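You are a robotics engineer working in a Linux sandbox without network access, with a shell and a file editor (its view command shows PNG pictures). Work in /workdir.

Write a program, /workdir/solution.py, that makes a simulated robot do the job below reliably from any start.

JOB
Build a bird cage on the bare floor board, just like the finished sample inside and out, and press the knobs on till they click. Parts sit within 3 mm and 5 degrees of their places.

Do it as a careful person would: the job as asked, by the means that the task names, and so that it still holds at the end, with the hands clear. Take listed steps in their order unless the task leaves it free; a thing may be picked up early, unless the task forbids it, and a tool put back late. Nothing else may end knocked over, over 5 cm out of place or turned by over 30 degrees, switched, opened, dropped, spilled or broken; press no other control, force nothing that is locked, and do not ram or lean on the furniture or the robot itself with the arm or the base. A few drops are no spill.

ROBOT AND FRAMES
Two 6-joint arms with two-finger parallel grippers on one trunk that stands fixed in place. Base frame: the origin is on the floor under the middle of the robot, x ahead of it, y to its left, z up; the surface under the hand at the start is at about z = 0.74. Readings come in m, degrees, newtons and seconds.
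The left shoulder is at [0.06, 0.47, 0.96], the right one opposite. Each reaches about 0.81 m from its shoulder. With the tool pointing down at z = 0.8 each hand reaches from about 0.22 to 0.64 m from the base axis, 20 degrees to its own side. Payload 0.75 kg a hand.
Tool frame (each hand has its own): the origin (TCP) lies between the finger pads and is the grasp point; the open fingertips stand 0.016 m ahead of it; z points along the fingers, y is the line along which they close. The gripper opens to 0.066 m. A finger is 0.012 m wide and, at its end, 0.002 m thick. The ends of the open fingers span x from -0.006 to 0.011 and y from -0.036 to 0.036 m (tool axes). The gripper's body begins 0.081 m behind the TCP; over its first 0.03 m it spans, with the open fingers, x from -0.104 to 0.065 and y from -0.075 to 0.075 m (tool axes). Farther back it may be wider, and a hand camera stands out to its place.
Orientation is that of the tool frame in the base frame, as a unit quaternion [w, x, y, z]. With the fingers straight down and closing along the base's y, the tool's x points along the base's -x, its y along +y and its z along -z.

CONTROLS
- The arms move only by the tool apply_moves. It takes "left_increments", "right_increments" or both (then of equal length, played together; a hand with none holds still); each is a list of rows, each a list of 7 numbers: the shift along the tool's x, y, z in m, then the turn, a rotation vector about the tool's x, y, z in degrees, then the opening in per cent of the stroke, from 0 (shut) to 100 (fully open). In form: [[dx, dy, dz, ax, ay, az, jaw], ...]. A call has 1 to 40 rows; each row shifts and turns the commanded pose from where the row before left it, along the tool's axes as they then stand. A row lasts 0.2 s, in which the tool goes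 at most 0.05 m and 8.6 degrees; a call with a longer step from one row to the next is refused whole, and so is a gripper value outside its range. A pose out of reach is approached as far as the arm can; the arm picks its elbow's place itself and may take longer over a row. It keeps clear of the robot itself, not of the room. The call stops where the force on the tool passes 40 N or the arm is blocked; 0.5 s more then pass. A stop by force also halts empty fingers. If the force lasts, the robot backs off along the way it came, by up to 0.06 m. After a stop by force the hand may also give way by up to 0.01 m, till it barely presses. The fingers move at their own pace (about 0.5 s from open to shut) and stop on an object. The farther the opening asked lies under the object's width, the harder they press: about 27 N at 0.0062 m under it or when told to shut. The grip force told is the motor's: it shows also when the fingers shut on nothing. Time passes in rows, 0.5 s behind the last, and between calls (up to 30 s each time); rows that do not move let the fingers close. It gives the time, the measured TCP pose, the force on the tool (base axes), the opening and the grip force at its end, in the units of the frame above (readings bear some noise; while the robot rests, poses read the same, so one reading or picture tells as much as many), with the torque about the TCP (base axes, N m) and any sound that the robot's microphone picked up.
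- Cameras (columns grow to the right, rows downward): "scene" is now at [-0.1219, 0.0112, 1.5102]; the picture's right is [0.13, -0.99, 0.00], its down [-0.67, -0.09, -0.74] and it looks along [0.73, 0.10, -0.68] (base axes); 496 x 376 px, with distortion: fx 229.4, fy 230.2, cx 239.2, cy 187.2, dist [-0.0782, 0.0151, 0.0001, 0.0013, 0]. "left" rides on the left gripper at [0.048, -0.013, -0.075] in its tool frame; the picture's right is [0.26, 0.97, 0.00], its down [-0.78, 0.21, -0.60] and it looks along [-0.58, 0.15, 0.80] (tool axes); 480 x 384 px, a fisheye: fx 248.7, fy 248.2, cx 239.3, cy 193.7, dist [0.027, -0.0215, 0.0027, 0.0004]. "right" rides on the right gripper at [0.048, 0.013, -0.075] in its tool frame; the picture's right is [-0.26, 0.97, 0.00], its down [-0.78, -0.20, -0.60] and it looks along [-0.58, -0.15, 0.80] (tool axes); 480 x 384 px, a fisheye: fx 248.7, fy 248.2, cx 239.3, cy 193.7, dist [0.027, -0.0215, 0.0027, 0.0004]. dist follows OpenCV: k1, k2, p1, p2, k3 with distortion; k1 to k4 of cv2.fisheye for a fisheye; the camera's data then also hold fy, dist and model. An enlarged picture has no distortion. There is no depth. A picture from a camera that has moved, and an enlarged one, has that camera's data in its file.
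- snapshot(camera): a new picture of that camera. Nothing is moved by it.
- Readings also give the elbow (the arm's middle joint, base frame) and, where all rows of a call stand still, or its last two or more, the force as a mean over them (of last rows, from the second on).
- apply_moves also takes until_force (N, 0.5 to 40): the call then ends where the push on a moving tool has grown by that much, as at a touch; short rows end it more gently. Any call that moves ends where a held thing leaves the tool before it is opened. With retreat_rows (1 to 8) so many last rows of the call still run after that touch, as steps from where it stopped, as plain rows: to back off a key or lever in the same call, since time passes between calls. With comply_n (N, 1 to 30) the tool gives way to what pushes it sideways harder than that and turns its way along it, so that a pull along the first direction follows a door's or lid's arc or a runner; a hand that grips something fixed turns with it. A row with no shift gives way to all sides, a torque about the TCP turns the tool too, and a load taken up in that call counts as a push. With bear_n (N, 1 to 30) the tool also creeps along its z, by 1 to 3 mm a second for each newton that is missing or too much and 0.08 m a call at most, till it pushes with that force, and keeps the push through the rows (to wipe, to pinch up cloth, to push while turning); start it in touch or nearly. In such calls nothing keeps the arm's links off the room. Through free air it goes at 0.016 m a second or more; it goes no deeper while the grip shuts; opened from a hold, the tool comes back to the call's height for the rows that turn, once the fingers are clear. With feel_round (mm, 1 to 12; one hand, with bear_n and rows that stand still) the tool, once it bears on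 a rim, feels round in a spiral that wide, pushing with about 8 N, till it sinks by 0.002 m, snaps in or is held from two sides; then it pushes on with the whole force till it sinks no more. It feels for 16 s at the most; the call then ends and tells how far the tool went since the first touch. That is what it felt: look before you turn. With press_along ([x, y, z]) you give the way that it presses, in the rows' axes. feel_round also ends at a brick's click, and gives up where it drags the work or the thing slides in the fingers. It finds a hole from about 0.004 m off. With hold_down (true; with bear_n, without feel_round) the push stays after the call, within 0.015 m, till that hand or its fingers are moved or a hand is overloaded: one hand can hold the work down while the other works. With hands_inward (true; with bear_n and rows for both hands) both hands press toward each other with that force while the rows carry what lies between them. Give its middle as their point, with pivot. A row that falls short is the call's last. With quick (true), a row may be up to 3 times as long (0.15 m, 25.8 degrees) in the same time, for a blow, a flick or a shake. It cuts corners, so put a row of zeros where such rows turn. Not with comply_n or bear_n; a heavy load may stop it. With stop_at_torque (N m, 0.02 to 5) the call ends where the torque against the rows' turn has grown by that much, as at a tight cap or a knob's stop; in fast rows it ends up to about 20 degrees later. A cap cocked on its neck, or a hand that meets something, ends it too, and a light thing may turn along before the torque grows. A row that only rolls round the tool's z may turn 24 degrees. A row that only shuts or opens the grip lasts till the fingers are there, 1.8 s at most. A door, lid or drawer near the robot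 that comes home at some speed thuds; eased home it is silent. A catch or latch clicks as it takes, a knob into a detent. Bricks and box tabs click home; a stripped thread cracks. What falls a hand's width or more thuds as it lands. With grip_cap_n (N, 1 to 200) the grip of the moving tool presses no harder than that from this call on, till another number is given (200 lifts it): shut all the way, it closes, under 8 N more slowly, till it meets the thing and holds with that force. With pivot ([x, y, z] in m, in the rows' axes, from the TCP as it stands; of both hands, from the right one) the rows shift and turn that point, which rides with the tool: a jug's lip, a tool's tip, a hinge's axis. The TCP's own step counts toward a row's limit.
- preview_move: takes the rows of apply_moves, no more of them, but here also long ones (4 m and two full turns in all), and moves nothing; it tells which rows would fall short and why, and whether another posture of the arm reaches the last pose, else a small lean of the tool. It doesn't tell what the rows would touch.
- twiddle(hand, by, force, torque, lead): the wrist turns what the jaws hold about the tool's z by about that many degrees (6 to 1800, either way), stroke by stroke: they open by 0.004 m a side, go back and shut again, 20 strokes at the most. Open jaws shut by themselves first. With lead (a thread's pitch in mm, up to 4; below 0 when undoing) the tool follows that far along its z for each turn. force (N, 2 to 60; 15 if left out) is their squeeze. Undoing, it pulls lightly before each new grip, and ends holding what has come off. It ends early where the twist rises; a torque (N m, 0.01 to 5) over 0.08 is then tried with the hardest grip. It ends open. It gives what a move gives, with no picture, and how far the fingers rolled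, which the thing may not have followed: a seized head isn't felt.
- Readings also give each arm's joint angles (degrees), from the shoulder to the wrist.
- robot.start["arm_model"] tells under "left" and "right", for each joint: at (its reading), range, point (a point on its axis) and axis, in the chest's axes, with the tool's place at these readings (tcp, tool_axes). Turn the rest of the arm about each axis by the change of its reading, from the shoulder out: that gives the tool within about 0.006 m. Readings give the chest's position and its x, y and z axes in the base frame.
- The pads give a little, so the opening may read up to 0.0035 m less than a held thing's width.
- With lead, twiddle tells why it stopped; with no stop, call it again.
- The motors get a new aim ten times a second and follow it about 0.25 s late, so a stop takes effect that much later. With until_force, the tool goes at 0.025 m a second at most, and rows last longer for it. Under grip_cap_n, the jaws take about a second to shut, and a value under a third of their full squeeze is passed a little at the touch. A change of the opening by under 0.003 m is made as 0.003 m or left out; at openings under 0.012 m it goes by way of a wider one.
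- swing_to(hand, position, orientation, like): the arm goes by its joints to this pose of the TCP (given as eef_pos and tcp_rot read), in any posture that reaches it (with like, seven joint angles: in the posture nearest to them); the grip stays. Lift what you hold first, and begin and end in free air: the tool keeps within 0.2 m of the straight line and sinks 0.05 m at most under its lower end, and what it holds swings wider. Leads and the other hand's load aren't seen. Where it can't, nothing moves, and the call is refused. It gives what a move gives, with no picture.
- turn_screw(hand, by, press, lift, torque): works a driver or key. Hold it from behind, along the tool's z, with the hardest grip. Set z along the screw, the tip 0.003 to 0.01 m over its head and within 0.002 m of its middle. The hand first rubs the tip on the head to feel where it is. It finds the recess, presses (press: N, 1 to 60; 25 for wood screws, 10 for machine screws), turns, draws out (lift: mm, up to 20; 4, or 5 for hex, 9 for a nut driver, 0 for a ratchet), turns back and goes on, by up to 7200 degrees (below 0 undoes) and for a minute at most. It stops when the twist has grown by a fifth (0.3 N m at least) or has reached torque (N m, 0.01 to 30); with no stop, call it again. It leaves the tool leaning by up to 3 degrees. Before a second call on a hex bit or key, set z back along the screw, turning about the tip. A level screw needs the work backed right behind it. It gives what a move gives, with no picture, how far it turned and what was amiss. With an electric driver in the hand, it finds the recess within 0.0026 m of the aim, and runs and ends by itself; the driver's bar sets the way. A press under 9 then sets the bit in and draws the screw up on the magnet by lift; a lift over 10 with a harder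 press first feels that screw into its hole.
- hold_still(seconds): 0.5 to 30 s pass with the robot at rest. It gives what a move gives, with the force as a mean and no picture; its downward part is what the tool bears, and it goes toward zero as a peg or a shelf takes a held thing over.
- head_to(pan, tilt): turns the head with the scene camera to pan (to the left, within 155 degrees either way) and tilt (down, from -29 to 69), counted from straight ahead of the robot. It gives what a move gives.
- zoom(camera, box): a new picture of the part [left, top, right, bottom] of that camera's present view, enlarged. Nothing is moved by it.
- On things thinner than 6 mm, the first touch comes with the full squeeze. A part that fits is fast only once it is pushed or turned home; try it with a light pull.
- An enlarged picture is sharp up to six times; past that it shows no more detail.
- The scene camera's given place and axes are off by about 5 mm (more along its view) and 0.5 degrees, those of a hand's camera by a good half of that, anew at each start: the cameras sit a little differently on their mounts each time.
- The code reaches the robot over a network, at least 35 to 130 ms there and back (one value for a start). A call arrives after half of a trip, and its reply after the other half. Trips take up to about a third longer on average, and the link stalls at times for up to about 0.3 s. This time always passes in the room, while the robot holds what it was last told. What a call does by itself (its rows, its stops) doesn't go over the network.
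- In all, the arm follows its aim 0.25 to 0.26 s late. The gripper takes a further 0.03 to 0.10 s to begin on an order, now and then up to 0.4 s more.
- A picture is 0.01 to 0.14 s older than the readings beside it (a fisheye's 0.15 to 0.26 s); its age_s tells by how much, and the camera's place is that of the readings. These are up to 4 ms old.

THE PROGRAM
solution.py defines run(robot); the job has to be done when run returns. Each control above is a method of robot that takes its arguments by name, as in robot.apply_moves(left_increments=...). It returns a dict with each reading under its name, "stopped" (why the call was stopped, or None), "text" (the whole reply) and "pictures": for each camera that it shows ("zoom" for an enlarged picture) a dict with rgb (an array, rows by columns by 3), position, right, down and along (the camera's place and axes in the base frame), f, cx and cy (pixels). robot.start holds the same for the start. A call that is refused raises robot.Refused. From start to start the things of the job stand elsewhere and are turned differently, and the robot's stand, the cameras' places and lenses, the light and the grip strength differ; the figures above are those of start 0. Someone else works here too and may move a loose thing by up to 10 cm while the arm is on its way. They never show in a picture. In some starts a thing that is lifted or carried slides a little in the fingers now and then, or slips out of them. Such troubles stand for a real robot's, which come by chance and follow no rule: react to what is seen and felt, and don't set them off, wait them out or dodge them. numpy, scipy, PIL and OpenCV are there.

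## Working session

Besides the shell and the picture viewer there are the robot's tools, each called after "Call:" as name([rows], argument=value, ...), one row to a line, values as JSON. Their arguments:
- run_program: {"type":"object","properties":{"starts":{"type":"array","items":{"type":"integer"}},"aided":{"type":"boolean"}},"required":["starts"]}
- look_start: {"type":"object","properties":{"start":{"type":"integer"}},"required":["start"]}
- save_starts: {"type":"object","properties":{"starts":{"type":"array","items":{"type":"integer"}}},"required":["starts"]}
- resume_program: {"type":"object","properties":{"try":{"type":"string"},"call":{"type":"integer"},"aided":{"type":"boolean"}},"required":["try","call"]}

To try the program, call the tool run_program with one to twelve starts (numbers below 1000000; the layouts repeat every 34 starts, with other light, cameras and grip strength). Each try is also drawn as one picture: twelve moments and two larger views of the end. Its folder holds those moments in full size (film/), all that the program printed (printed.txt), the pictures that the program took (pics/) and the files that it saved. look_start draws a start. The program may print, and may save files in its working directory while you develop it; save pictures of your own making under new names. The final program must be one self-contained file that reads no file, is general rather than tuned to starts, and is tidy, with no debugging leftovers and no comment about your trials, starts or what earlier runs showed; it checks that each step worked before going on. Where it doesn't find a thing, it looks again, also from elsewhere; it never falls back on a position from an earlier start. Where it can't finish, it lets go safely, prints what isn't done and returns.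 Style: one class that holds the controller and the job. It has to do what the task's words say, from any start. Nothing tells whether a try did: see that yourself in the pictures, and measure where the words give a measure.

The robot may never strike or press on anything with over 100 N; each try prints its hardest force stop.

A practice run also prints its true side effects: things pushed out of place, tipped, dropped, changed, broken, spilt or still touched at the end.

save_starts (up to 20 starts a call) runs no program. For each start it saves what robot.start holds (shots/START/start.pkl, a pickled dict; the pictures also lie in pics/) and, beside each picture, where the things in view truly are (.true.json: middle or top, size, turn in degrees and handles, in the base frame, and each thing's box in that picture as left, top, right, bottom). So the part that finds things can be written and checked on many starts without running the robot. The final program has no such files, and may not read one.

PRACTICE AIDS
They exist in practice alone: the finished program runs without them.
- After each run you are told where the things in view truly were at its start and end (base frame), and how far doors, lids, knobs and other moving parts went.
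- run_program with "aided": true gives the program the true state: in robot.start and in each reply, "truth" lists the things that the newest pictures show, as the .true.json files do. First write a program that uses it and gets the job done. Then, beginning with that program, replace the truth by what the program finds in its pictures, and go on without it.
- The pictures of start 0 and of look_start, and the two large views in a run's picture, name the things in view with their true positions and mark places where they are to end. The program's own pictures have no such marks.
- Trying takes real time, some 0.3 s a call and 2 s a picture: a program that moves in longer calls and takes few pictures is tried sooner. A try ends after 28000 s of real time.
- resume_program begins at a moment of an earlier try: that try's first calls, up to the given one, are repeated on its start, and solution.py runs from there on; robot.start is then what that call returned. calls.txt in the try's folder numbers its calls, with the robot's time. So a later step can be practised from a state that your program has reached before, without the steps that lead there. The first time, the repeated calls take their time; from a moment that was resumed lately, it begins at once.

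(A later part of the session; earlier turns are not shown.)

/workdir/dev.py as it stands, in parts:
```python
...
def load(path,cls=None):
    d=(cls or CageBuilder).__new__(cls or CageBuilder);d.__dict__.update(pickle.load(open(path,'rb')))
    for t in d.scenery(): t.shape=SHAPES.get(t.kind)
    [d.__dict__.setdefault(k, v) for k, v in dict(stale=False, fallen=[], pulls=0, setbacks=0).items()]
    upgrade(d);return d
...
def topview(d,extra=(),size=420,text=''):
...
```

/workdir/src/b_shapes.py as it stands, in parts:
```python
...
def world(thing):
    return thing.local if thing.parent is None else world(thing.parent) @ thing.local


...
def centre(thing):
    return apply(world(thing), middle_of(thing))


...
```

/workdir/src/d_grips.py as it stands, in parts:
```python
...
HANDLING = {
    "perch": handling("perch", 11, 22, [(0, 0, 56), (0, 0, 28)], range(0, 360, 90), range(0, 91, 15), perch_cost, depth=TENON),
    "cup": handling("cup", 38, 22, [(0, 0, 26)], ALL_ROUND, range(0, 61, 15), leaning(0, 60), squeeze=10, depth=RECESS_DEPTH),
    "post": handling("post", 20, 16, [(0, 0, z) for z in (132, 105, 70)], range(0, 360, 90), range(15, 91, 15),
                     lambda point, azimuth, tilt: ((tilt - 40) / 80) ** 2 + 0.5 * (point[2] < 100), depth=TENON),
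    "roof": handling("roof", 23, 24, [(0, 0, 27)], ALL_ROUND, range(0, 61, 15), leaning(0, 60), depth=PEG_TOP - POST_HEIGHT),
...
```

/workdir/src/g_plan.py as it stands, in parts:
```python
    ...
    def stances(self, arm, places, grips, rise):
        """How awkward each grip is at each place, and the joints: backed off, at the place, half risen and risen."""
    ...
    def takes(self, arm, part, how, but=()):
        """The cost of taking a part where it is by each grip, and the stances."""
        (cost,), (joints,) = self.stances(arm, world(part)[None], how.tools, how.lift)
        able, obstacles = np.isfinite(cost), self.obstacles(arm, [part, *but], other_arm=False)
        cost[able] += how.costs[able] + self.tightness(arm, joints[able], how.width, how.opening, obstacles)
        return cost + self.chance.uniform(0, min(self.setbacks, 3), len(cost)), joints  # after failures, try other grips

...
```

```bash
cd /workdir && cat src/d_grips.py src/z_dev.py src/run_dev.py dev.py
```

```text
# ---------------------------------------------------------------- how each thing is held

PINCH = np.array([0.0028, 0, 0.0055])  # the middle of the pads in the tool's frame
FINGERTIP = np.array([(-0.0012, 0, 0.0161), (0.0076, 0, 0.0161)])  # the corners of a fingertip
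BACK_OFF, HOVER = 0.045, 0.012
ALL_ROUND = range(0, 360, 15)


def handling(kind, width, spare, points, azimuths, tilts, cost, uprights=(np.eye(4),), shallow=0, by_tips=False,
             squeeze=200, lift=30, depth=0, drop=0):
    """A thing's grips: at points, closing across each azimuth, leaning by each tilt, and either way round.

    The middle of the pads comes to the point, or with by_tips the lower corner of the fingertips. In mm: the thing's
    width there, how much wider the jaws open, how much nearer to the fingertips than usual it is held, how far it is
    lifted when taken, how deep it goes into its place, and how far it slides home by its own weight.
    """
    tools, costs = [], []
    for point, upright, azimuth, tilt, roll in itertools.product(points, uprights, azimuths, tilts, (0, 180)):
        turn = about(2, azimuth) @ about(1, 180 - tilt) @ about(2, roll)
        middle = FINGERTIP[apply(turn, FINGERTIP)[:, 2].argmin()] if by_tips else PINCH + UP * shallow * MM
        tools.append(pose(np.multiply(point, MM)) @ upright @ turn @ pose(-middle))
        costs.append(cost(point, azimuth, tilt) if tilt > 0 or roll == 0 else np.inf)
    tools, costs = np.array(tools), np.array(costs)
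    own = SHAPES[kind].middles, SHAPES[kind].halves
    free = least_gaps(tools[:, None] @ SHAPES["hand"].middles, SHAPES["hand"].halves, own, table=False) > 0.006
    free &= np.isfinite(costs)
    return SimpleNamespace(width=width * MM, opening=(width + spare) * MM, squeeze=squeeze, depth=depth * MM,
                           lift=lift * MM, drop=drop * MM, by_tips=by_tips, tools=tools[free], costs=costs[free])


def leaning(best, leeway):
    return lambda point, azimuth, tilt: ((tilt - best) / leeway) ** 2


def perch_cost(point, azimuth, tilt):
    """The fingers straddle the perch's bar, or else reach in under it from the side."""
    under = point[2] < 50
    return (tilt / 90) ** 2 + 0.7 * under if azimuth % 180 or (under and tilt >= 45) else np.inf


def wall_handlings(kind, half, offsets):
    """A wall is held by its top rail, and let go in its grooves before it is home: held lower down, its corners would
    lever the posts over. Lying flat, it has to be taken by a stile, which is a weak grip."""
    return {kind: handling(kind, 6, 18, [(x, 0, 141) for x in offsets], (0, 180), range(0, 71, 10),
                           lambda point, azimuth, tilt: (point[0] / 55) ** 2 + (tilt / 70) ** 2,
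                           lift=36, depth=POST_HEIGHT, drop=55),
            "lying " + kind: handling(kind, 12, 6, [(x, 0, z) for x in (6 - half, half - 6) for z in (52, 97)], (90, 270),
                                      range(0, 46, 15), lambda point, azimuth, tilt: 8 + (tilt / 30) ** 2,
                                      [about(0, a) @ shift(z=-1.6 * MM) for a in (90, -90)], by_tips=True)}


def hand_boxes(tools, width):
    """The boxes of a hand with its fingers so wide apart, for each pose of the tool."""
    parts = [(SHAPES["hand"], 0), (SHAPES["finger 1"], width / 2), (SHAPES["finger -1"], -width / 2)]
    return (tools[:, None] @ np.concatenate([shift(y=y) @ part.middles for part, y in parts]),
            np.concatenate([part.halves for part, _ in parts]))


def hand_gaps(grip, how, others, other_how):
    """The least gap between a hand at a grip and one at each of the other grips, as they open and back off in turn."""
    def states(tools, way):
        return [hand_boxes(tools @ shift(z=z), width) for z, width in
                ((0, way.width), (0, way.opening), (-BACK_OFF / 3, way.opening))]

    ours, theirs = [heaped(*boxes) for boxes in states(grip[None], how)], states(others, other_how)
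    return np.min([least_gaps(*theirs[j], ours[i], False, 0.02) for i, j in ((0, 0), (0, 1), (0, 2), (1, 0), (2, 0))], 0)


def cheapest(plans):
    return min(plans, key=lambda plan: plan.cost, default=SimpleNamespace(cost=np.inf))


HANDLING = {
    "perch": handling("perch", 11, 22, [(0, 0, 56), (0, 0, 28)], range(0, 360, 90), range(0, 91, 15), perch_cost, depth=TENON),
    "cup": handling("cup", 38, 22, [(0, 0, 26)], ALL_ROUND, range(0, 61, 15), leaning(0, 60), squeeze=10, depth=RECESS_DEPTH),
    "post": handling("post", 20, 16, [(0, 0, z) for z in (132, 105, 70)], range(0, 360, 90), range(15, 91, 15),
                     lambda point, azimuth, tilt: ((tilt - 40) / 80) ** 2 + 0.5 * (point[2] < 100), depth=TENON),
    "roof": handling("roof", 23, 24, [(0, 0, 27)], ALL_ROUND, range(0, 61, 15), leaning(0, 60), depth=PEG_TOP - POST_HEIGHT),
    "knob": handling("knob", 21, 20, [(0, 0, 13)], range(0, 360, 90), range(0, 121, 10), leaning(45, 80), shallow=5,
                     depth=16),
    **wall_handlings("short wall", 62, range(-40, 41, 20)),
    **wall_handlings("long wall", 102, range(-75, 76, 25)),
    **wall_handlings("door wall", 102, range(-75, 76, 25)),
    # A part that is only to be laid down elsewhere, or handed to the other arm, may be taken in more ways.
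    "lying knob": handling("knob", 24.5, 23.5, [(0, 0, 13)], ALL_ROUND, range(0, 71, 14), uprights=[about(1, -90)], shallow=5,
                           cost=lambda point, azimuth, tilt: (tilt / 80) ** 2 + abs(wrap(azimuth, 180)) / 60),
    "upturned knob": handling("knob", 21, 20, [(0, 0, 13)], range(0, 360, 90), range(120, 181, 15), leaning(150, 80), shallow=5),
    "lying cup": handling("cup", 38, 22, [(0, 0, 8)], ALL_ROUND, range(75, 181, 15), leaning(150, 90), squeeze=10),
    "lying post": handling("post", 20, 16, [(0, 0, z) for z in (25, 75, 125)], range(0, 360, 90), range(30, 151, 15),
                           leaning(90, 80), shallow=5),
    "lying perch": handling("perch", 11, 18, [(0, 0, 24)], (0, 180), range(45, 151, 15), leaning(90, 80), shallow=6),
    "pressed knob": handling("knob", 6, 0, [(0, 0, KNOB_LENGTH - 0.5)], ALL_ROUND, range(8, 70, 10), leaning(15, 40),
                             by_tips=True, lift=5),
    # The board is dragged by the strip beside the cup's recess; fingers that spread in the recess can't turn it.
    "board": handling("board", 55, 10, [(97.5, 0, 0)], (90, 270), range(0, 51, 10), leaning(0, 40), shallow=2.5),
    "hooked board": handling("board", 30, -24, [(*RECESS, -3)], ALL_ROUND, range(0, 46, 15), leaning(0, 35), shallow=6),
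    "wall rack": handling("wall rack", 16, 20, [(x, y, 16) for x in (-45, 45) for y in (-115, -70, -35, 0)], (90, 270),
                          range(0, 61, 15), leaning(15, 60))}
STAGES = (("cup",), ("post", "perch"), ("short wall", "door wall", "long wall"), ("roof",), ("knob",))


def handlings(kind):
    return [HANDLING[name] for name in (kind, "lying " + kind, "upturned " + kind) if name in HANDLING]



import pickle, time, io, base64, zlib, sys
np.set_printoptions(precision=2, suppress=True, linewidth=200)
_fit = fit
LOG = []
VERBOSE = [True]
def short(n): return n.replace(' of the ', '/').replace(' rack', 'R').replace('sample', 'S')
def overlay(view, things, targets, scale=1.5):
    im = cv2.resize(view.lens['rgb'], None, fx=scale, fy=scale, interpolation=cv2.INTER_CUBIC)
    m = edge_marks(view, things, targets, most=1500)
    if m:
        find_edges(m, 4); ok = ((m.score > .1) & (np.abs(m.place) < 1.3)).any(1)
        for p, o in zip(m.uv, ok):
            c = (p + .5) * scale - .5
            cv2.circle(im, (int(c[0] * 16), int(c[1] * 16)), 12, (0, 255, 255) if o else (255, 0, 255), -1, cv2.LINE_AA, 4)
    return im
def upgrade(d):
    for p in d.parts:
        if not hasattr(p, 'rack'):
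            p.rack = next((r for r in d.racks if r.name in p.name), None)
            p.racked = p.rack and flat(*np.multiply(RACKED[p.rack.kind][int(p.name.split(' of ')[0][-1]) - 1][1], MM), 0)
class Dev(CageBuilder):
    n = 0; calls = 0
    def call(self, control, **a):
        r = super().call(control, **a); self.calls += 1; self.last = {k: v for k, v in r.items() if k != 'pictures'}; self.now = r.get('time_s', 0) or getattr(self, 'now', 0)
        for l in r['text'].splitlines():
            if control not in ('zoom', 'snapshot') and not l.startswith(('left_', 'right_', 'time_s', 'chest', 'head pan', 'left joints', 'right joints', 'stops so far', 'stopped in')): print('  TEXT', self.calls, l[:200])
        if r.get('stopped'): print('  STOP', self.calls, control, r['stopped'])
        return r
    def note(self, tag, views, targets, text):
        self.n += 1
        print(f'  [{self.n}@{self.calls}] {tag}', '+'.join(v.camera.name for v in views), text)
        ims = [overlay(v, self.scenery(), targets) for v in views]; H = max(i.shape[0] for i in ims)
        cv2.imwrite(f'v{self.n:03d}.jpg', np.hstack([np.pad(i, ((0, H - i.shape[0]), (0, 0), (0, 0))) for i in ims])[..., ::-1], [1, 88])
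    def match(self, views, targets, *a, **k):
        before = world(targets[0]).copy(); t = time.process_time()
        r = super().match(views, targets, *a, **k)
        d = difference(world(targets[0]), before)
        self.note('match', views, targets, ('ok ' if r.good else 'BAD ') + ' '.join(f'{short(x.name)}:{r.match[x.name]:.2f}/{r.count[x.name]}' for x in targets[:3]) + f' all {r.overall:.2f} strain {r.strain:.1f} moved {d[:3]/MM} {d[3:]/DEG} {time.process_time()-t:.1f}s')
        return r
    def best_of(self, group, poses, views, *a, **k):
        t = time.process_time(); r = super().best_of(group, poses, views, *a, **k)
        self.note('best_of', views, group, f'{short(group[0].name)} n={len(poses)} worth {r:.2f} at {centre(group[0])/MM} {heading(world(group[0])[:,0]):.0f} {time.process_time()-t:.1f}s')
        return r
    def drive(self, arm, path, force=(0, 0, 0), touching=False):
        if arm.held and not touching: self.drop_on_way(arm, path)
        j0, aim0 = arm.joints.copy(), arm.aim.copy()
        r = super().drive(arm, path, force, touching)
        LOG.append(dict(arm=arm.name, j0=j0, aim0=aim0, path=path, force=np.array(force), touching=touching, j1=arm.joints.copy(), aim1=arm.aim.copy(), held=arm.held and arm.held.kind, stopped=r, call=self.calls, lag=(arm.drift.copy(), arm.friction.copy()), f=self.last[arm.name + '_force']))
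        return r
    def report(self):
        for a in self.arms: print(a.name, 'offsets', self.offsets(a), 'mount', difference(a.camera.local, a.bracket)[:3] / MM, a.friction)
    def dump(self, name):
        r, self.robot = self.robot, None
        for c in [self.head] + [a.camera for a in self.arms]: c.lens = dict(c.lens, rgb=np.zeros_like(c.lens['rgb']))
        pickle.dump(self.__dict__, open(name, 'wb')); self.robot = r
    fails = 0
    def look_round(self):
        if self.head is None: super().look_round()
    def attempt(self, step, *a):
        def traced(*a):
            try: step(*a)
            except ValueError: import traceback; traceback.print_exc(file=sys.stdout); raise
        return super().attempt(traced, *a)
    dropped = ()
    def drop_on_way(self, arm, path):
        kind = arm.held.kind.split()[-1]
        if kind in DROPS and kind not in self.dropped and len(path) > 12 and self.site is not None:
            self.dropped += (kind,)
            chance = np.random.default_rng(int(abs(arm.joints[0]) * 1000))
            self.drive(arm, path[:int(len(path) * chance.uniform(.15, .95))], touching=True)
            self.drop(arm)
    def drop(self, arm):
        part = arm.held; print('== DROP', part.name, 'at', centre(part) / MM)
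        arm.held = None; self.send(arm, [[0.] * 6 + [min(100, (arm.width + .008) / STROKE * 100)]] * 6); self.send(arm, [[0.] * 6 + [arm.jaw]] * 3); self.lose(part)
        raise RuntimeError('dropped for practice')
    def take(self, plan):
        fresh = plan.arm.held is None and self.other(plan.arm).held is None
        super().take(plan); kind = plan.part.kind.split()[-1] + '^'
        if fresh and kind in DROPS and kind not in self.dropped: self.dropped += (kind,); self.drop(plan.arm)
    def guesses(self, part, views):
        t = time.process_time(); r = super().guesses(part, views)
        print(f'  [g@{self.calls}]', short(part.name), '+'.join(v.camera.name for v in views), ' '.join(f'{w:.2f}@{np.rint(apply(T, middle_of(part)) / MM).astype(int)}' for T, w in r[:3]), f'{time.process_time()-t:.1f}s')
        return r
    def find_fallen(self, part, views):
        super().find_fallen(part, views)
        print(f'== @{self.calls} [{self.n}] fallen', short(part.name), *((centre(part) / MM, 'up', world(part)[2, :3]) if part in self.things else ('not found',)))
    def review(self):
        self.dump(f'ck{self.calls:03d}.pkl'); self.steps -= 1
        if self.steps < 0: raise KeyboardInterrupt
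        super().review()
    def recover(self, *a, **k):
        self.fails += 1; self.dump(f'fail{self.calls:03d}.pkl')
        if self.fails > MAXFAIL: raise KeyboardInterrupt
        super().recover(*a, **k)
    def say(self, what, plan):
        g = world(plan.part) @ plan.grip
        print(f'== @{self.calls} t={self.now:.0f} {what} {short(plan.part.name)} {plan.arm.name} cost {plan.cost:.1f} tilt {np.arccos(np.clip(-g[2,2],-1,1))/DEG:.0f}', f'width {plan.how.width/MM:.0f} to {plan.path[-1][:2,3]/MM} {heading(plan.path[-1][:,0]):.0f}' if what == 'pull' else f'to {plan.goal[:3,3]/MM}')
    def fit_part(self, plan): self.say('fit', plan); super().fit_part(plan)
    def hand_over(self, plan):
        plan.goal = plan.onward.start; self.say('pass', plan); super().hand_over(plan)
    def lay_aside(self, plan): self.say('aside', plan); super().lay_aside(plan)
    def straighten(self, plan): print(f'== @{self.calls} straighten {short(plan.part.name)} {plan.arm.name} {plan.cost:.1f}'); super().straighten(plan)
    def press(self, place): print(f'== @{self.calls} press {place.part.name}'); super().press(place)
    def pull(self, plan): self.say('pull', plan); super().pull(plan)
    def set_jaws(self, arm, width, *a, **k):
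        r = super().set_jaws(arm, width, *a, **k)
        if width == 0 or abs(arm.width - width) > .003: print(f'   jaws @{self.calls} {width/MM:.0f} -> {arm.width/MM:.1f}')
        return r
MAXFAIL = 24
def run(robot):
    if DROPS[0].isdigit():
        r = np.random.default_rng(int(np.sum(robot.start['pictures']['scene']['rgb'])))
        DROPS[:] = r.choice([k + m for k in ('post', 'post', 'perch', 'wall', 'wall', 'cup', 'knob', 'roof') for m in ('', '^')], int(DROPS[0]), replace=False).tolist(); print('DROPS', DROPS)
    if CK:
        d = Dev.__new__(Dev); d.__dict__.update(pickle.loads(zlib.decompress(base64.b64decode(CK)))); d.robot = robot
        for t in d.kit + d.places + d.scenery(): t.shape = SHAPES.get(t.kind)
        [d.__dict__.setdefault(k, v) for k, v in dict(stale=False, fallen=[], pulls=0, setbacks=0).items()]
        for a in d.arms: a.__dict__.setdefault('drift', np.zeros(6)); a.__dict__.setdefault('friction', np.ones(6))
        upgrade(d); d.read(robot.start)
    else: d = Dev(robot)
    d.steps = STEPS
    try: d.build()
    except KeyboardInterrupt: pass
    except Exception:
        import traceback; traceback.print_exc(file=sys.stdout)
    print('END', sum(p.part is not None for p in d.places), 'clicked', d.clicks, 'fails', d.fails, 'cpu', round(time.process_time()))
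    pickle.dump(LOG, open('drives.pkl', 'wb'))
    d.dump('end.pkl'); print(' \n' * 900)
import pickle,sys,time,glob,json
exec(''.join(open(f).read() for f in sorted(glob.glob('/workdir/src/[a-h]_*.py'))+['/workdir/src/z_dev.py']))
from lay import layout
from mont import mont
_src=open('/workdir/dev_old.py').read()
exec(_src[_src.index('def cam_T'):_src.index('def draw(')]);exec(_src[_src.index('def pics('):])
class Refused(Exception): pass
def offline(s,cls=None):
    return (cls or CageBuilder)(SimpleNamespace(start=pickle.load(open(f'/workdir/shots/{s}/start.pkl','rb')),Refused=Refused))
def load(path,cls=None):
    d=(cls or CageBuilder).__new__(cls or CageBuilder);d.__dict__.update(pickle.load(open(path,'rb')))
    for t in d.scenery(): t.shape=SHAPES.get(t.kind)
    [d.__dict__.setdefault(k, v) for k, v in dict(stale=False, fallen=[], pulls=0, setbacks=0).items()]
    upgrade(d);return d
def draw_boxes(im,view,things,scale,col=(255,255,0)):
    for T,h in zip(*boxes_of(things)):
        C=np.array(list(itertools.product(*zip(-h,h))))
        for i in range(8):
            for j in(1,2,4):
                if not i&j:
                    X=apply(T,np.linspace(C[i],C[i|j],8));k=in_picture(view,X,-200)
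                    if k.all(): cv2.polylines(im,[(((pixels(view,X)+.5)*scale-.5)*16).astype(np.int32)],False,col,1,cv2.LINE_AA,4)
    return im
def saved(run,k):
    "k-th picture from the end of a run, as lens"
    f=sorted(glob.glob(f'/workdir/runs/{run}/pics/*.png'))[k] if isinstance(k,int) else glob.glob(f'/workdir/runs/{run}/pics/{k}*.png')[0]
    l=json.load(open(f[:-3]+'json'));l['rgb']=cv2.imread(f)[...,::-1].copy();return l
def topview(d,extra=(),size=420,text=''):
    im=np.full((size*7//13,size,3),255,np.uint8);k=size/1.3
    P=lambda X:np.c_[(0.65-X[:,1])*k,(0.9-X[:,0])*k].astype(np.int32)
    for t,T,c in [(t,world(t),(0,0,200) if t.kind=='knob' else (0,0,0)) for t in d.things]+[(t,T,(0,160,0)) for t,T in extra]:
        for M,h in zip(t.shape.middles,t.shape.halves): cv2.polylines(im,[cv2.convexHull(P(apply(T@M,CUBE*h)))],True,c,1)
        if t.kind=='board': cv2.circle(im,tuple(map(int,P(apply(T,[(0.052,0,0)]))[0])),6,c,1)
    cv2.polylines(im,[P(np.array([(d.edge(y),y,0) for y in(-.65,.65)]))],False,(200,0,0),1)
    cv2.putText(im,text,(3,12),0,.45,(0,0,0))
    return im
DROPS=[]
def pic_of(run,n):
    "lens of the picture taken by call n"
    calls=[l.split() for l in open(f'/workdir/runs/{run}/calls.txt')]
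    k=sum(1 for c in calls if int(c[0])<=n and c[3] in('zoom','snapshot'))
    f=sorted(glob.glob(f'/workdir/runs/{run}/pics/*.png'))[2+k];l=json.load(open(f[:-3]+'json'));l['rgb']=cv2.imread(f)[...,::-1].copy()
    for key in('position','right','down','along'): l[key]=np.array(l[key])
    return l
def view_at(d,run,n):
    l=pic_of(run,n);cam=min([d.head]+[a.camera for a in d.arms],key=lambda c:length(world(c)[:3,3]-l['position']))
    return d.view_of(cam,l)
```

```bash
cd /workdir && cat src/f_look.py
```

```text
    # ------------------------------------------------------------ looking

    def scenery(self):
        return self.things + self.arms[0].body + self.arms[1].body

    @staticmethod
    def view_of(camera, lens):
        view = SimpleNamespace(lens=lens, camera=camera, rgb=lens["rgb"].astype(np.float32))
        tint = colour_cast(view) if len(camera.tints) < 9 else None
        if tint is not None:
            camera.tints.append(tint)
            camera.tint = np.median(camera.tints, 0)
        return view

    def picture(self, camera, points=None, margin=0.02):
        """A new view, enlarged round the points where that gains something."""
        whole = SimpleNamespace(lens=camera.lens, camera=camera)
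        size, half = np.array(camera.lens["rgb"].shape[1::-1]), np.inf
        if points is not None:
            uv = np.clip(pixels(whole, points), 0, size)
            scale = camera.lens["f"] / length(np.mean(points, 0) - world(camera)[:3, 3])
            half = max(np.ptp(uv, axis=0).max() / 2 + margin * scale, 0.045 * scale, 40)
        if half < 135:
            middle = np.clip((uv.min(0) + uv.max(0)) / 2, half, size - half)
            box = np.r_[middle - half, middle + half].astype(int).tolist()
            lens = self.call("zoom", camera=camera.name, box=box)["pictures"]["zoom"]
        else:
            lens = self.call("snapshot", camera=camera.name)["pictures"][camera.name]
        for arm in self.arms:
            if arm.camera is camera:
                self.refine_joints(arm, lens_pose(lens) @ inv(arm.bracket), 0.02)
        return self.view_of(camera, lens)

    def shows(self, camera, points, but=()):
        """Which of the points a camera sees, through the given things if need be."""
        whole = SimpleNamespace(lens=camera.lens, camera=camera, rgb=camera.lens["rgb"])
        eye = world(camera)[:3, 3]
        depth = cast([thing for thing in self.scenery() if thing not in but], eye, unit(points - eye)).depth
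        return in_picture(whole, points, 15) & (depth > length(points - eye) - 0.012)

    def match(self, views, targets, least=None):
        """Fit the targets to the views; the belief stays as it was unless the first of them matches well."""
        memory = remember(self.belief)
        result = fit(self.belief, views, self.scenery(), targets)
        result.good = (result.match[targets[0].name] > (least or fair_match(targets[0]))
                       and result.strain < (12 if result.overall > 0.7 else 7))
        if not result.good:
            recall(self.belief, memory)
        return result

    def best_of(self, group, poses, views, place, turn, least=0.42, lead_by=0):
        """Try poses for the first of a group of things, each with so much doubt, and keep the one that fits best.

        It has to have so many more marks on edges than the least share of them; else the belief stays as it was.
        """
        lead, best, most = group[0], None, lead_by
        loosen(self.belief, lead, 0, 0)
        memory = remember(self.belief)
        for T in poses:
            put(lead, T)
            loosen(self.belief, lead, place, turn, afresh=True)
            result = fit(self.belief, views, self.scenery(), group)
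            counts = np.array([result.count[thing.name] for thing in group])
            hits = counts @ [result.match[thing.name] for thing in group]
            if hits - least * (counts.sum() + 8) > most:
                best, most = remember(self.belief), hits - least * (counts.sum() + 8)
            recall(self.belief, memory)
        if best:
            recall(self.belief, best)
        return most if best else 0

    def viewpoints(self, arm, points, distance, preference=None, but=(), keep_off=None):
        """Joint angles, the best first, from which the hand's camera sees the points well."""
        count, middle = 3000, points.mean(0)
        turns = (about(2, self.chance.uniform(-180, 180, count)) @ about(1, self.chance.uniform(110, 175, count))
                 @ about(2, self.chance.uniform(-180, 180, count)))
        ways, ranges = turns[:, :3, 2].copy(), distance * self.chance.uniform(1, 1.5, count)
        eyes = middle - ways * ranges[:, None]
        tools = turns @ about(1, 20) @ about(0, -5 * arm.side)
        tools[:, :3, 3] = eyes - tools[:, :3, :3] @ arm.camera.local[:3, 3]
        joints = self.joints_for(arm, tools)[:, 0]
        cost = awkwardness(joints) + 0.7 * length((joints - arm.joints) * JOINT_SWEEP) + 2 * ranges / distance
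        cost = np.nan_to_num(cost + (preference(ways, joints) if preference else 0), nan=np.inf, posinf=np.inf)
        order = [k for k in np.argsort(cost)[:500] if np.isfinite(cost[k])]
        obstacles = self.obstacles(arm)
        if keep_off is not None:
            obstacles = [np.concatenate(pair) for pair in zip(obstacles, keep_off)]
        order = np.array(order, int)[self.loaded_gaps(arm, joints[order], obstacles) > 0.03][:40] if order else []
        if not len(order):
            return []
        blockers = [thing for thing in self.things + self.other(arm).body if thing not in but]
        for k in order:
            depth = cast(blockers, eyes[k], unit(points - eyes[k])).depth
            cost[k] += 5 * np.mean(depth < length(points - eyes[k]) - 0.012)
        return joints[order[np.argsort(cost[order])]]

    def go_to_see(self, arm, points, distance=0.2, **wishes):
        for joints in self.viewpoints(arm, points, distance, **wishes)[:3]:
            if self.route(arm, joints) is not None:
                self.travel(arm, joints)
                return True
        return False

    # ------------------------------------------------------------ finding the things

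    def missing(self):
        return [thing for thing in self.kit if thing.parent is None and thing not in self.things]

    def forget(self, lead):
        self.things = [thing for thing in self.things if not rides_on(thing, lead)]
        self.stale = True

    def lose(self, part):
        """Take it that a part has left the fingers, its rack or its place, and may now lie any way."""
        attach(part, None)
        self.forget(part)
        self.fallen.append(part)
        for place in self.places:
            place.part = None if place.part is part else place.part

    def clear_of(self, lead, T, others):
        """Whether a thing could stand at this pose without going through the others."""
        return self.room(lead, T[None], boxes_of(others))[0] > -0.008

    def find(self, lead, views):
        """Look for a thing that rests on the table as usual, with those that ride on it."""
        group, known, others = self.group_of(lead), list(self.things), self.scenery()
        small = np.ptp(corners(group), axis=0).max() < 0.08
        self.things += group
        loosen(self.belief, lead, 0, 0)
        memory = remember(self.belief)
        for view in views:
            starts = about(2, self.chance.uniform(0, 360, 20000)) @ RESTS[lead.kind]
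            poses = likely_poses([view], [unexplained(view, others)], group, starts, (1, 1, 0, 0, 0, 1), self.chance)
            poses = [T for T, _ in poses if not small or self.clear_of(lead, T, known)]
            poses = [turned_round for T in poses for turned_round in spun(lead, T, 45 if lead.kind == "knob" else 180)]
            if self.best_of(group, poses, [view], *(((4, 4, 0), (0, 0, 20)) if small else ((7, 7, 0), (0, 0, 4)))):
                found = world(lead).copy()
                recall(self.belief, memory)
                put(lead, found)
                loosen(self.belief, lead, (4, 4, 0) if small else (8, 8, 0), (0, 0, 15 if small else 2), afresh=True)
                if self.match([self.picture(view.camera, corners(group))], group, 0.5).good:
                    return
        self.forget(lead)

    def guesses(self, part, views):
        """Poses in which a fallen part would explain colours in the views, on the table or on top of things."""
        starts = fallen_poses(part, 20000, self.chance)
        tops = [0, 0, 0, 0, 0.008, 0.02, 0.02] + [0.02 + ROOF_TOP * MM] * len(self.placed("roof"))
        starts[:, 2, 3] += self.chance.choice(tops, len(starts))
        likes = [unexplained(view, self.scenery()) for view in views]
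        freedom = np.array([1, 1, 1, 1, 1, 1] if len(views) > 1 else [1, 1, 0.2, 0.3, 0.3, 1])
        return likely_poses(views, likes, [part], starts, freedom, self.chance)

    def seats_near(self, part):
        """The seats, in its rack or on the board, that a part is near to: their poses and places, the nearest first."""
        seats = [(T, place) for place in self.places if place.kind == part.kind and not place.part
                 for T in self.goals(place, world(self.board))]
        seats += [(world(part.rack) @ part.racked, None)] if part.rack in self.things else []
        offs = [difference(T, world(part)) * (1, 1, 0.3, 0.03, 0.03, 0.03) for T, _ in seats]
        return [seats[k] for k in np.argsort([length(off) for off in offs]) if length(offs[k]) < 0.04]

    def find_fallen(self, part, views):
        """Look closely for a part that may lie any way: where it was last, and where the views show its colours."""
        last, middle, small = world(part).copy(), middle_of(part), part.kind in ("knob", "cup")
        seats = [T for T, _ in self.seats_near(part)[:1]]
        under = seats or [shift(z=TABLE_Z - samples(part)[:, 2].min()) @ last]
        leads = [(T, 0.7) for T in under if T[0, 3] > self.edge(T[1, 3])]
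        leads += [guess for view in views for guess in self.guesses(part, [view])]
        leads = [(T, worth - 0.6 * length((T - last)[:2, 3])) for T, worth in leads]
        tried = []
        for rough, worth in sorted(leads, key=lambda lead: -lead[1]):
            if worth < 0.1 or len(tried) > 2 or any(length(apply(rough, middle) - spot) < 0.06 for spot in tried):
                continue
            tried.append(apply(rough, middle))
            points = samples(part, rough)
            for arm in self.arms:
                if not arm.held and self.go_to_see(arm, points, 0.2 if small else 0.25, but=[self.board]):
                    break
            close = self.views_of(points, self.things, 0.1)[::-1]
            poses = [T for k in range(len(close)) for T, _ in self.guesses(part, close[k:] + close[:k])[:2 if small else 4]]
            if small and poses:
                close = self.views_of(samples(part, poses[0]), self.things, 0.04)
                stands = [np.eye(4), about(1, 180), *(about(2, np.arange(0, 360, 45)) @ about(1, 90))]
                poses = [pose(apply(T, middle)) @ stand @ pose(-middle) for T in poses for stand in stands]
            poses += [T @ askew for T in seats for askew in ill_seated(part)]
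            self.things.append(part)
            if self.best_of([part], poses, close, 4, 15 if small else 4, fair_match(part) + 0.1, 25):
                self.fallen = [other for other in self.fallen if other is not part]
                return self.count_in(part)
            self.things.remove(part)
        return None

    def count_in(self, part):
        """Take a part that is found sitting in its rack or in a free place as seated there."""
        for T, place in self.seats_near(part)[:1]:
            off = np.abs(difference(T, world(part)))
            if off[:3].max() < 0.003 and off[3:5].max() < 5 * DEG and off[5] < 16 * DEG:
                self.seat(part, self.board if place else part.rack, T)
                if place:
                    place.part = part

    def look_for_missing(self, views, whole=()):
        for lead in self.missing():
            if lead not in self.fallen and lead.kind in RESTS:
                self.find(lead, views if lead.kind in ("knob", "cup") else [*whole, *views])
        for part in self.missing():
            if part in self.parts and self.site is not None and self.board in self.things:
                self.find_fallen(part, views)

    def table_view(self, low, high):
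        spots = np.array([(x, y, TABLE_Z) for x in (0.22, 0.88) for y in (low, high)])
        return self.picture(self.head, spots, 0)

    def table_views(self):
        return [self.table_view(y - 0.2, y + 0.2) for y in (0.0, -0.36, 0.36)]

    def misplaced(self, views):
        """The large things on the table that don't show where they are believed to be."""
        out = []
        for lead in self.kit:
            if lead.parent is None and lead in self.things and lead not in [self.sample] + self.loose_and_small():
                memory = remember(self.belief)
                loosen(self.belief, lead, (1, 1, 0), (0, 0, 0.5))
                result = fit(self.belief, views, self.scenery(), [lead])
                recall(self.belief, memory)
                if result.count[lead.name] > 9 and result.match[lead.name] < 0.35:
                    out.append(lead)
        return out

    def review(self):
        """Check that the large things are where they are believed to be, and look for whatever has gone astray."""
        if self.stale or self.misplaced(self.table_views()):
            self.gather()

    def gather(self):
        """With the arms out of the way, look over the table for the things whose places aren't known."""
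        for arm in self.arms:
            self.park(arm)
        views = self.table_views()
        for lead in self.misplaced(views):
            self.forget(lead)
        self.look_for_missing(views, [self.table_view(-0.5, 0.55)])
        self.stale = False

    def search(self):
        """Look for the missing things with the hands' cameras, at the spots that the head doesn't see."""
        spots = np.array([(x, y, TABLE_Z + 0.01) for x in np.arange(0.27, 0.75, 0.025) for y in np.arange(-0.6, 0.6, 0.025)])
        spots = spots[least_gaps(np.array([[pose(spot)] for spot in spots]), np.zeros((1, 3)), boxes_of(self.things)) > 0.008]
        spots = spots[~self.shows(self.head, spots)]
        while len(spots) and self.missing():
            near = length(spots[:, None] - spots) < 0.09
            patch = near[near.sum(1).argmax()]
            arm = self.arms[int(spots[patch, 1].mean() < 0)]
            if self.go_to_see(arm, spots[patch], 0.22):
                patch |= self.shows(arm.camera, spots) & (length(spots - world(arm.camera)[:3, 3]) < 0.35)
                self.look_for_missing([self.picture(arm.camera)])
            spots = spots[~patch]
        self.stale = False

    def look_round(self):
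        """Place the hands' cameras by the fingers that they see, and turn the head to the table."""
        for arm in self.arms:
            self.match([self.view_of(arm.camera, arm.camera.lens)], arm.fingers)
            loosen(self.belief, arm.camera, (0.15, 0.15, 0.6), 0, world(arm.tool))
            self.swing(arm, self.parking(arm))
        self.call("head_to", pan=0, tilt=48)
        lens = self.call("snapshot", camera="scene")["pictures"]["scene"]
        self.head = self.new_camera("scene", lens)
        loosen(self.belief, self.head, (5, 5, 8), 0.5, world(self.head))
        self.edge = table_edge(self.view_of(self.head, lens))

    def calibrate(self, arm):
        """Find the joints' errors from views of the known things, taken in postures that differ much."""
        def sameness(_, joints):
            visited = [self.parking(arm)] + arm.visited
            return -np.minimum(length((joints[:, None] - visited) * (2, 1, 1, 1, 1, 0.5)).min(1), 90) / 30

        while len(arm.visited) < 4:
            if not self.go_to_see(arm, corners([self.board]), 0.28, preference=sameness):
                raise RuntimeError(f"the {arm.name} hand gets no view of the board")
            targets = [thing for thing in self.kit if thing in self.things and thing.kind != "knob"]
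            if not self.match([self.picture(arm.camera)], targets).good:
                raise RuntimeError("the board isn't where it was")
            arm.visited.append(arm.joints)
        self.park(arm)

    def seat(self, part, holder, T):
        """Take it that the part sits in its holder at this pose, but for its play."""
        part.parent = holder
        put(part, T)
        place, turn = PLAY[part.kind.split()[-1]]
        loosen(self.belief, part, place, turn, T, afresh=True)
        if holder.kind == "wall rack":
            loosen(self.belief, part, (2, 0, 0), (2, 0, 0), T)

    def views_of(self, points, but=(), margin=0.02):
        """Views from all cameras that have a fair share of the points in sight."""
        views = []
        for camera in [self.head] + [arm.camera for arm in self.arms]:
            seen = self.shows(camera, points, but)
            if seen.mean() > 0.25 and (camera is self.head or length(world(camera)[:3, 3] - points.mean(0)) < 0.42):
                views.append(self.picture(camera, points[seen], margin))
        return views
```

```bash
cd /workdir && cat > t_a.py <<'E'
from dev import *
d=load('runs/026_start107/fail762.pkl')
k=[p for p in d.parts if p.kind=='knob' and p.parent is not d.board][0]
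print(k.name,k in d.things,centre(k),world(k)[:3,:3])
if k not in d.things: d.things.append(k)
for name in ('knob','upturned knob','lying knob'):
    how=HANDLING[name]
    for arm in d.arms:
        (cost,),(joints,)=d.stances(arm,world(k)[None],how.tools,how.lift)
        print(name,arm.name,len(how.tools),np.isfinite(cost).sum(),np.sort(cost)[:5],np.sort(d.takes(arm,k,how)[0])[:4])
cv2.imwrite('m.png',topview(d,size=900))
E
python3 t_a.py | head -c 3000
```

```text
knob 3 False [ 0.57 -0.07  0.75] [[-1.   -0.01  0.  ]
 [-0.01  1.   -0.02]
 [-0.   -0.02 -1.  ]]
knob left 100 0 [inf inf inf inf inf] [inf inf inf inf]
knob right 100 4 [1.38 1.41 2.15 2.18  inf] [inf inf inf inf]
upturned knob left 40 0 [inf inf inf inf inf] [inf inf inf inf]
upturned knob right 40 8 [0.81 0.85 1.17 1.17 1.38] [3.81 4.57  inf  inf]
lying knob left 264 0 [inf inf inf inf inf] [inf inf inf inf]
lying knob right 264 0 [inf inf inf inf inf] [inf inf inf inf]
```

```bash
cd /workdir && cat src/b_shapes.py
```

```text
# ---------------------------------------------------------------- shapes of the kit and the robot (mm)

ANY, GREEN, BROWN, PALE, RED, TEAL, DARK, ROUGH = range(8)
TABLE_Z = 0.74
SOCKETS = [(108, 68), (-108, 68), (-108, -68), (108, -68)]
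PERCH_SOCKET, RECESS = (-45, 0), (52, 0)
TENON, POST_HEIGHT, PEG_TOP, WALL_HEIGHT, ROOF_THICKNESS = 13, 150, 174, 149, 8
KNOB_RADIUS, KNOB_LENGTH, CUP_HEIGHT, RECESS_DEPTH, GROOVE_FLOOR = 10.5, 27, 32, 12, 5.6


def piece(points, stuff, tone=1.0, cut=False):
    """A convex piece of a thing; with cut, a hollow in it."""
    points = np.asarray(points, float) * MM
    hull = ConvexHull(points)
    normals = hull.equations[:, :3]
    edges = [np.r_[points[np.delete(hull.simplices[i], k)].ravel(), normals[i], normals[j]]
             for i, others in enumerate(hull.neighbors) for k, j in enumerate(others)
             if j > i and normals[i] @ normals[j] < 0.9999]
    low, high = points.min(0), points.max(0)
    return SimpleNamespace(points=points, planes=np.unique(hull.equations.round(7), axis=0),
                           edges=np.reshape(edges, (-1, 4, 3)), area=hull.area, stuff=stuff, tone=tone, cut=cut,
                           middle=(low + high) / 2, half=(high - low) / 2)


def block(xs, ys, zs, stuff=ROUGH, **more):
    xs, ys = [(-s, s) if np.isscalar(s) else s for s in (xs, ys)]
    return piece(list(itertools.product(xs, ys, zs)), stuff, **more)


def turned(profile, stuff, at=(0, 0), sides=24, axes=np.eye(4), **more):
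    """A round piece from its (radius, height) profile."""
    angles = (np.arange(sides) + 0.5) * 2 * np.pi / sides
    return piece(apply(axes, [(at[0] + r * np.cos(a), at[1] + r * np.sin(a), z) for r, z in profile for a in angles]),
                 stuff, **more)


def shape(pieces, hull=None):
    """The pieces that show in pictures, and the boxes that must not be run into."""
    hull = [part for part in hull or pieces if not part.cut]
    return SimpleNamespace(pieces=pieces, middles=np.array([pose(part.middle) for part in hull]),
                           halves=np.array([part.half for part in hull]))


def wall_shape(half, door=False):
    inner = half - 12
    pieces = [block(xs, 3, (0, WALL_HEIGHT), PALE) for xs in ((-half, -inner), (inner, half))]
    pieces += [block(inner, 3, zs, PALE) for zs in ((0, 13), (71, 78), (136, WALL_HEIGHT))]
    hull = [block(half, 3, (0, WALL_HEIGHT))]
    if door:
        pieces += [block(xs, 5, (13, 71), RED) for xs in ((-32, -23), (23, 32))]
        pieces += [block(23, 5, zs, RED) for zs in ((13, 22), (62, 71))]
        hull += [block(32, 5, (13, 71))]
    return shape(pieces, hull)


def finger_shape(side):
    """A finger whose pad lies in y = 0."""
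    waist = [(-20.4, 5.15, -36), (18.4, 5, -36), (18.3, 25.5, -36), (-12, 22, -36)]
    tip = [(-1.7, 0, 16.1), (8.1, 0, 16.1), (-1.7, 2.5, 16.1), (8.1, 2, 16.1)]
    root = [(x, y, z) for x, z in ((-22, -73), (29, -73), (29, -52)) for y in (8, 28)]
    pieces = [piece(np.multiply(waist + end, (1, side, 1)), stuff) for end, stuff in ((tip, DARK), (root, ROUGH))]
    slices = [block((-1.7 - 0.34 * (16 - back), 8.1 + 0.2 * (16 - back)), (0, side * (2.3 + 0.44 * (16 - back))),
                    (back, front)) for front, back in ((16, 12), (12, 5), (5, -5), (-5, -19), (-19, -35))]
    return shape(pieces, slices + [block((-23, 32), (0, side * 28), (-73, -35))])


def all_shapes():
    board = [block(125, 85, (-20, 0), BROWN), block(35, (-103, -85), (-18.5, -1.5), RED)]
    for at in SOCKETS + [PERCH_SOCKET]:
        board += [turned([(7.3 * 2 ** 0.5, 0.01), (5.8 * 2 ** 0.5, -1.5)], BROWN, at, 4, tone=0.9, cut=True),
                  turned([(5.8 * 2 ** 0.5, -1.49), (5.8 * 2 ** 0.5, -14)], BROWN, at, 4, tone=0.3, cut=True)]
    board += [turned([(21.2, 0.01), (19.6, -1.6)], BROWN, RECESS, tone=0.7, cut=True),
              turned([(19.6, -1.59), (19.6, -RECESS_DEPTH)], BROWN, RECESS, tone=0.5, cut=True)]
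    strips = ((-10, -3.6), (3.6, 10))
    post = [block(5.6, 5.6, (-TENON, POST_HEIGHT), BROWN, tone=0.7),
            turned([(4, POST_HEIGHT), (4, PEG_TOP - 2), (2.6, PEG_TOP)], PALE)]
    post_hull = post + [block(10, 10, (0, POST_HEIGHT))]
    post += [block(xs, ys, (0, POST_HEIGHT), BROWN) for xs in strips for ys in strips]
    perch = [block(5.6, 5.6, (-TENON, 62), PALE), block(9.7, 9.7, (0, 4), PALE),
             turned([(5, -50), (5, 50)], PALE, (0, 65), axes=about(0, 90))]
    cup = [turned([(18.5, 0), (19.1, 5), (19.1, CUP_HEIGHT)], TEAL),
           turned([(16, 3), (16, CUP_HEIGHT + 0.01)], TEAL, tone=0.6, cut=True)]
    knob = [turned([(KNOB_RADIUS, 0), (KNOB_RADIUS, 18.4), (8.9, 22.8), (4.7, 26.4), (1, KNOB_LENGTH)], RED),
            turned([(6.2, -0.01), (4.1, 2.2)], RED, tone=0.8, cut=True),
            turned([(4.1, 2.19), (4.1, 16)], RED, tone=0.3, cut=True)]
    top = (-ROOF_THICKNESS, 0)
    roof = [block(125, ys, top, PALE) for ys in ((-83, -53), (53, 83))]
    roof += [block(xs, 53, top, PALE) for xs in ((-125, -99), (-13, 13), (99, 125))]
    roof += [turned([(10.5, 0), (5.5, 23)], BROWN), turned([(5.5, 23), (11.8, 27), (11.8, 30.5), (8, 33)], BROWN)]
    roof += [turned([(4.7, 0.01), (4.7, -ROOF_THICKNESS)], ANY, at, tone=0.4, cut=True) for at in SOCKETS]
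    rails = ((-53, -37), (37, 53))
    rack_base = [block(53, 125, (-8, 0), PALE, tone=0.8)]
    wall_rack = rack_base + [block(xs, ys, (0, 22), PALE, tone=0.8) for xs in rails for ys in (
        (-125, -108.7), (-101.3, -38.7), (-31.3, 31.3), (38.7, 101.3), (108.7, 125))]
    hand = [block(26, 75, (-108, -73)), block((26, 66), 26, (-101, -78)),
            block((-106, -26), 28, (-136, -81)), block((-42, 24), 28, (-175, -108))]
    return {"board": shape(board), "post": shape(post, post_hull), "perch": shape(perch), "cup": shape(cup),
            "knob": shape(knob), "roof": shape(roof, [block(125, 83, top), block(12, 12, (0, 33))]),
            "short wall": wall_shape(62), "long wall": wall_shape(102), "door wall": wall_shape(102, True),
            "cage": shape([block(125, 85, (0, 185))]),
            "post rack": shape([block(126, 30, (-20, 0), PALE, tone=0.9)]),
            "wall rack": shape(wall_rack, rack_base + [block(xs, 125, (0, 22)) for xs in rails]),
            "platform": shape([block((-300, 200), 650, (0, 835))]),
            "upper arm": shape([block((-30, 30), 52, (-25, 325)), block((30, 90), 45, (275, 325))]),
            "forearm": shape([block(28, 52, (-25, 200))]), "wrist": shape([block(28, 42, (0, 115))]),
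            "knuckle": shape([block(30, 36, (-20, 30))]), "hand": shape(hand),
            "finger 1": finger_shape(1), "finger -1": finger_shape(-1)}


SHAPES = all_shapes()
ROOF_TOP = POST_HEIGHT + ROOF_THICKNESS
# The finished cage: each part's place on the board (mm), its turn, and the turn after which it looks the same.
DESIGN = ([("perch", (*PERCH_SOCKET, 0), 0, 180), ("cup", (*RECESS, -RECESS_DEPTH), 0, 30)]
          + [("post", (*at, 0), 0, 90) for at in SOCKETS]
          + [("short wall", (x, 0, 0), 90, 180) for x in (-108, 108)]
          + [("door wall", (0, -68, 0), 0, 180), ("long wall", (0, 68, 0), 0, 180), ("roof", (0, 0, ROOF_TOP), 0, 180)]
          + [("knob", (*at, ROOF_TOP), 0, 15) for at in SOCKETS])
# What the racks hold, and how each loose thing rests on the table.
RACKED = {"post rack": [("perch", (-100, 0, 0), 0)] + [("post", (x, 0, 0), 0) for x in (-50, 0, 50, 100)],
          "wall rack": [(kind, (0, y, 0), 0) for kind, y in
                        (("short wall", -105), ("short wall", -35), ("door wall", 35), ("long wall", 105))]}
RESTS = {kind: shift(z=TABLE_Z + height * MM) for kind, height in
         (("board", 20), ("post rack", 20), ("wall rack", 8), ("roof", ROOF_THICKNESS), ("cup", 0))}
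RESTS["knob"] = shift(-KNOB_LENGTH / 2 * MM, 0, TABLE_Z + KNOB_RADIUS * MM) @ about(1, 90)
# How far each part may sit from its nominal pose in its holder, along and about its own axes (mm, degrees).
PLAY = {"post": ((0.3, 0.3, 0.1), (0.3, 0.3, 2)), "perch": ((0.3, 0.3, 0.1), (0.3, 0.3, 2)),
        "wall": ((0.6, 0.6, 0.1), (0.4, 0.1, 0.5)), "cup": ((0.8, 0.8, 0.1), 0), "knob": (0.6, 0.5),
        "roof": ((0.8, 0.8, 0.2), (0.1, 0.1, 0.5))}
FEET = np.array([(x, y, 0) for x, y in SOCKETS]) * MM  # what of the board has to stay over the table
WORK_AREA = np.array([(0.2, -0.72), (1.0, 0.72)])


# ---------------------------------------------------------------- frames and the doubt about them

def frame(name, local=np.eye(4), parent=None, kind=None):
    """A pose that may ride on another one and may have a shape."""
    return SimpleNamespace(name=name, local=local.copy(), parent=parent, kind=kind, shape=SHAPES.get(kind), slot=None)


def world(thing):
    return thing.local if thing.parent is None else world(thing.parent) @ thing.local


def put(thing, T):
    thing.local = T.copy() if thing.parent is None else inv(world(thing.parent)) @ T


def attach(thing, parent):
    T = world(thing)
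    thing.parent = parent
    put(thing, T)


def rides_on(thing, other):
    return thing is not None and (thing is other or rides_on(thing.parent, other))


def loosen(belief, thing, place, turn, axes=np.eye(4), afresh=False, pivot=None):
    """Add to the doubt about a frame's pose on its parent, or begin it afresh.

    It is given in mm along the axes, and in degrees about them at the pivot or else at the frame's origin.
    """
    if thing.slot is None:
        thing.slot = slice(len(belief.cov), len(belief.cov) + 6)
        belief.frames.append(thing)
        belief.cov = np.pad(belief.cov, (0, 6))
    if afresh:
        belief.cov[thing.slot] = belief.cov[:, thing.slot] = 0
    own = np.kron(np.eye(2), world(thing)[:3, :3].T @ axes[:3, :3])
    if pivot is not None:
        own[:3, 3:] = np.cross(apply(inv(world(thing)), pivot), own[3:, 3:].T).T
    root = own * np.r_[np.ones(3) * place * MM, np.ones(3) * turn * DEG]
    belief.cov[thing.slot, thing.slot] += root @ root.T


def leverage(belief, thing, point=np.zeros(3)):
    """How the belief's entries shift and turn a point that rides on the thing."""
    out = np.zeros((6, len(belief.cov)))
    while thing is not None:
        if thing.slot is not None:
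            T = world(thing)
            out[:, thing.slot] = np.kron(np.eye(2), T[:3, :3])
            out[:3, thing.slot][:, 3:] = np.cross(T[:3, :3].T, point - T[:3, 3]).T
        thing = thing.parent
    return out


def doubt(belief, thing, other, point):
    """The deviations of the thing against the other frame at a point, along the base's axes."""
    lever = leverage(belief, thing, point) - leverage(belief, other, point)
    return np.sqrt(np.maximum(np.einsum("ij,jk,ik->i", lever, belief.cov, lever, optimize=True), 0))


def corners(things):
    """The corners of the things' boxes."""
    return np.vstack([apply(world(thing) @ T, CUBE * half) for thing in things
                      for T, half in zip(thing.shape.middles, thing.shape.halves)])


def samples(thing, T=None):
    """Points spread through a thing's boxes, where it is or at the given pose."""
    grid = np.array(list(itertools.product((-1, 0, 1), repeat=3)))
    return np.vstack([apply((world(thing) if T is None else T) @ middle, grid * half)
                      for middle, half in zip(thing.shape.middles, thing.shape.halves)])


def feet_of(part):
    """Points of a part's lowest face, in its own frame."""
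    points = samples(part, np.eye(4))
    return points[points[:, 2] < points[:, 2].min() + 0.1 * MM]


def middle_of(thing):
    """The middle of a thing in its own frame."""
    points = samples(thing, np.eye(4))
    return (points.min(0) + points.max(0)) / 2


def centre(thing):
    return apply(world(thing), middle_of(thing))


def lies(thing):
    """Whether a thing lies on its side."""
    return abs(world(thing)[2, 2]) < 0.7


def spun(thing, T, step):
    """A thing's pose, turned about the upright through its middle in steps of so many degrees."""
    middle = apply(T, middle_of(thing))
    return pose(middle) @ about(2, np.arange(0, 360, step)) @ pose(-middle) @ T


def ill_seated(part):
    """Ways in which a part may sit in or on its seat: too high, askew, and a wall also to one side or leaning over."""
    poses = [shift(z=z) @ about(0, angle) for z in (0, 0.007, 0.014) for angle in (0, -7, 7)]
    if "wall" in part.kind:
        poses += [shift(x, 0, z) @ about(0, angle) for x in np.arange(-0.075, 0.076, 0.015)
                  for z, angle in ((0, 0), (0.022, -28), (0.022, 28))]
    return poses


def fallen_poses(part, count, chance):
    """Ways in which a part may lie on the table over the origin: most of them flat, some propped up."""
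    points, turns = samples(part, np.eye(4)), Rotation.create_group("O").as_matrix()
    flatness = np.ptp(points @ turns[:, 2].T, axis=0) ** -1.5
    tilts = Rotation.from_rotvec(chance.standard_normal((count, 3)) * chance.choice((0, 0.1, 0.5), (count, 1)))
    poses = np.tile(np.eye(4), (count, 1, 1))
    poses[:, :3, :3] = tilts.as_matrix() @ turns[chance.choice(len(turns), count, p=flatness / flatness.sum())]
    poses = poses @ pose(-middle_of(part))
    poses[:, 2, 3] = TABLE_Z - (poses[:, 2, :3] @ points.T).min(1)
    return about(2, chance.uniform(0, 360, count)) @ poses


def remember(belief):
    return [(thing, thing.local.copy()) for thing in belief.frames], belief.cov.copy()


def recall(belief, memory):
    for thing, local in memory[0]:
        thing.local = local.copy()
    belief.cov = np.pad(memory[1], (0, len(belief.cov) - len(memory[1])))
```

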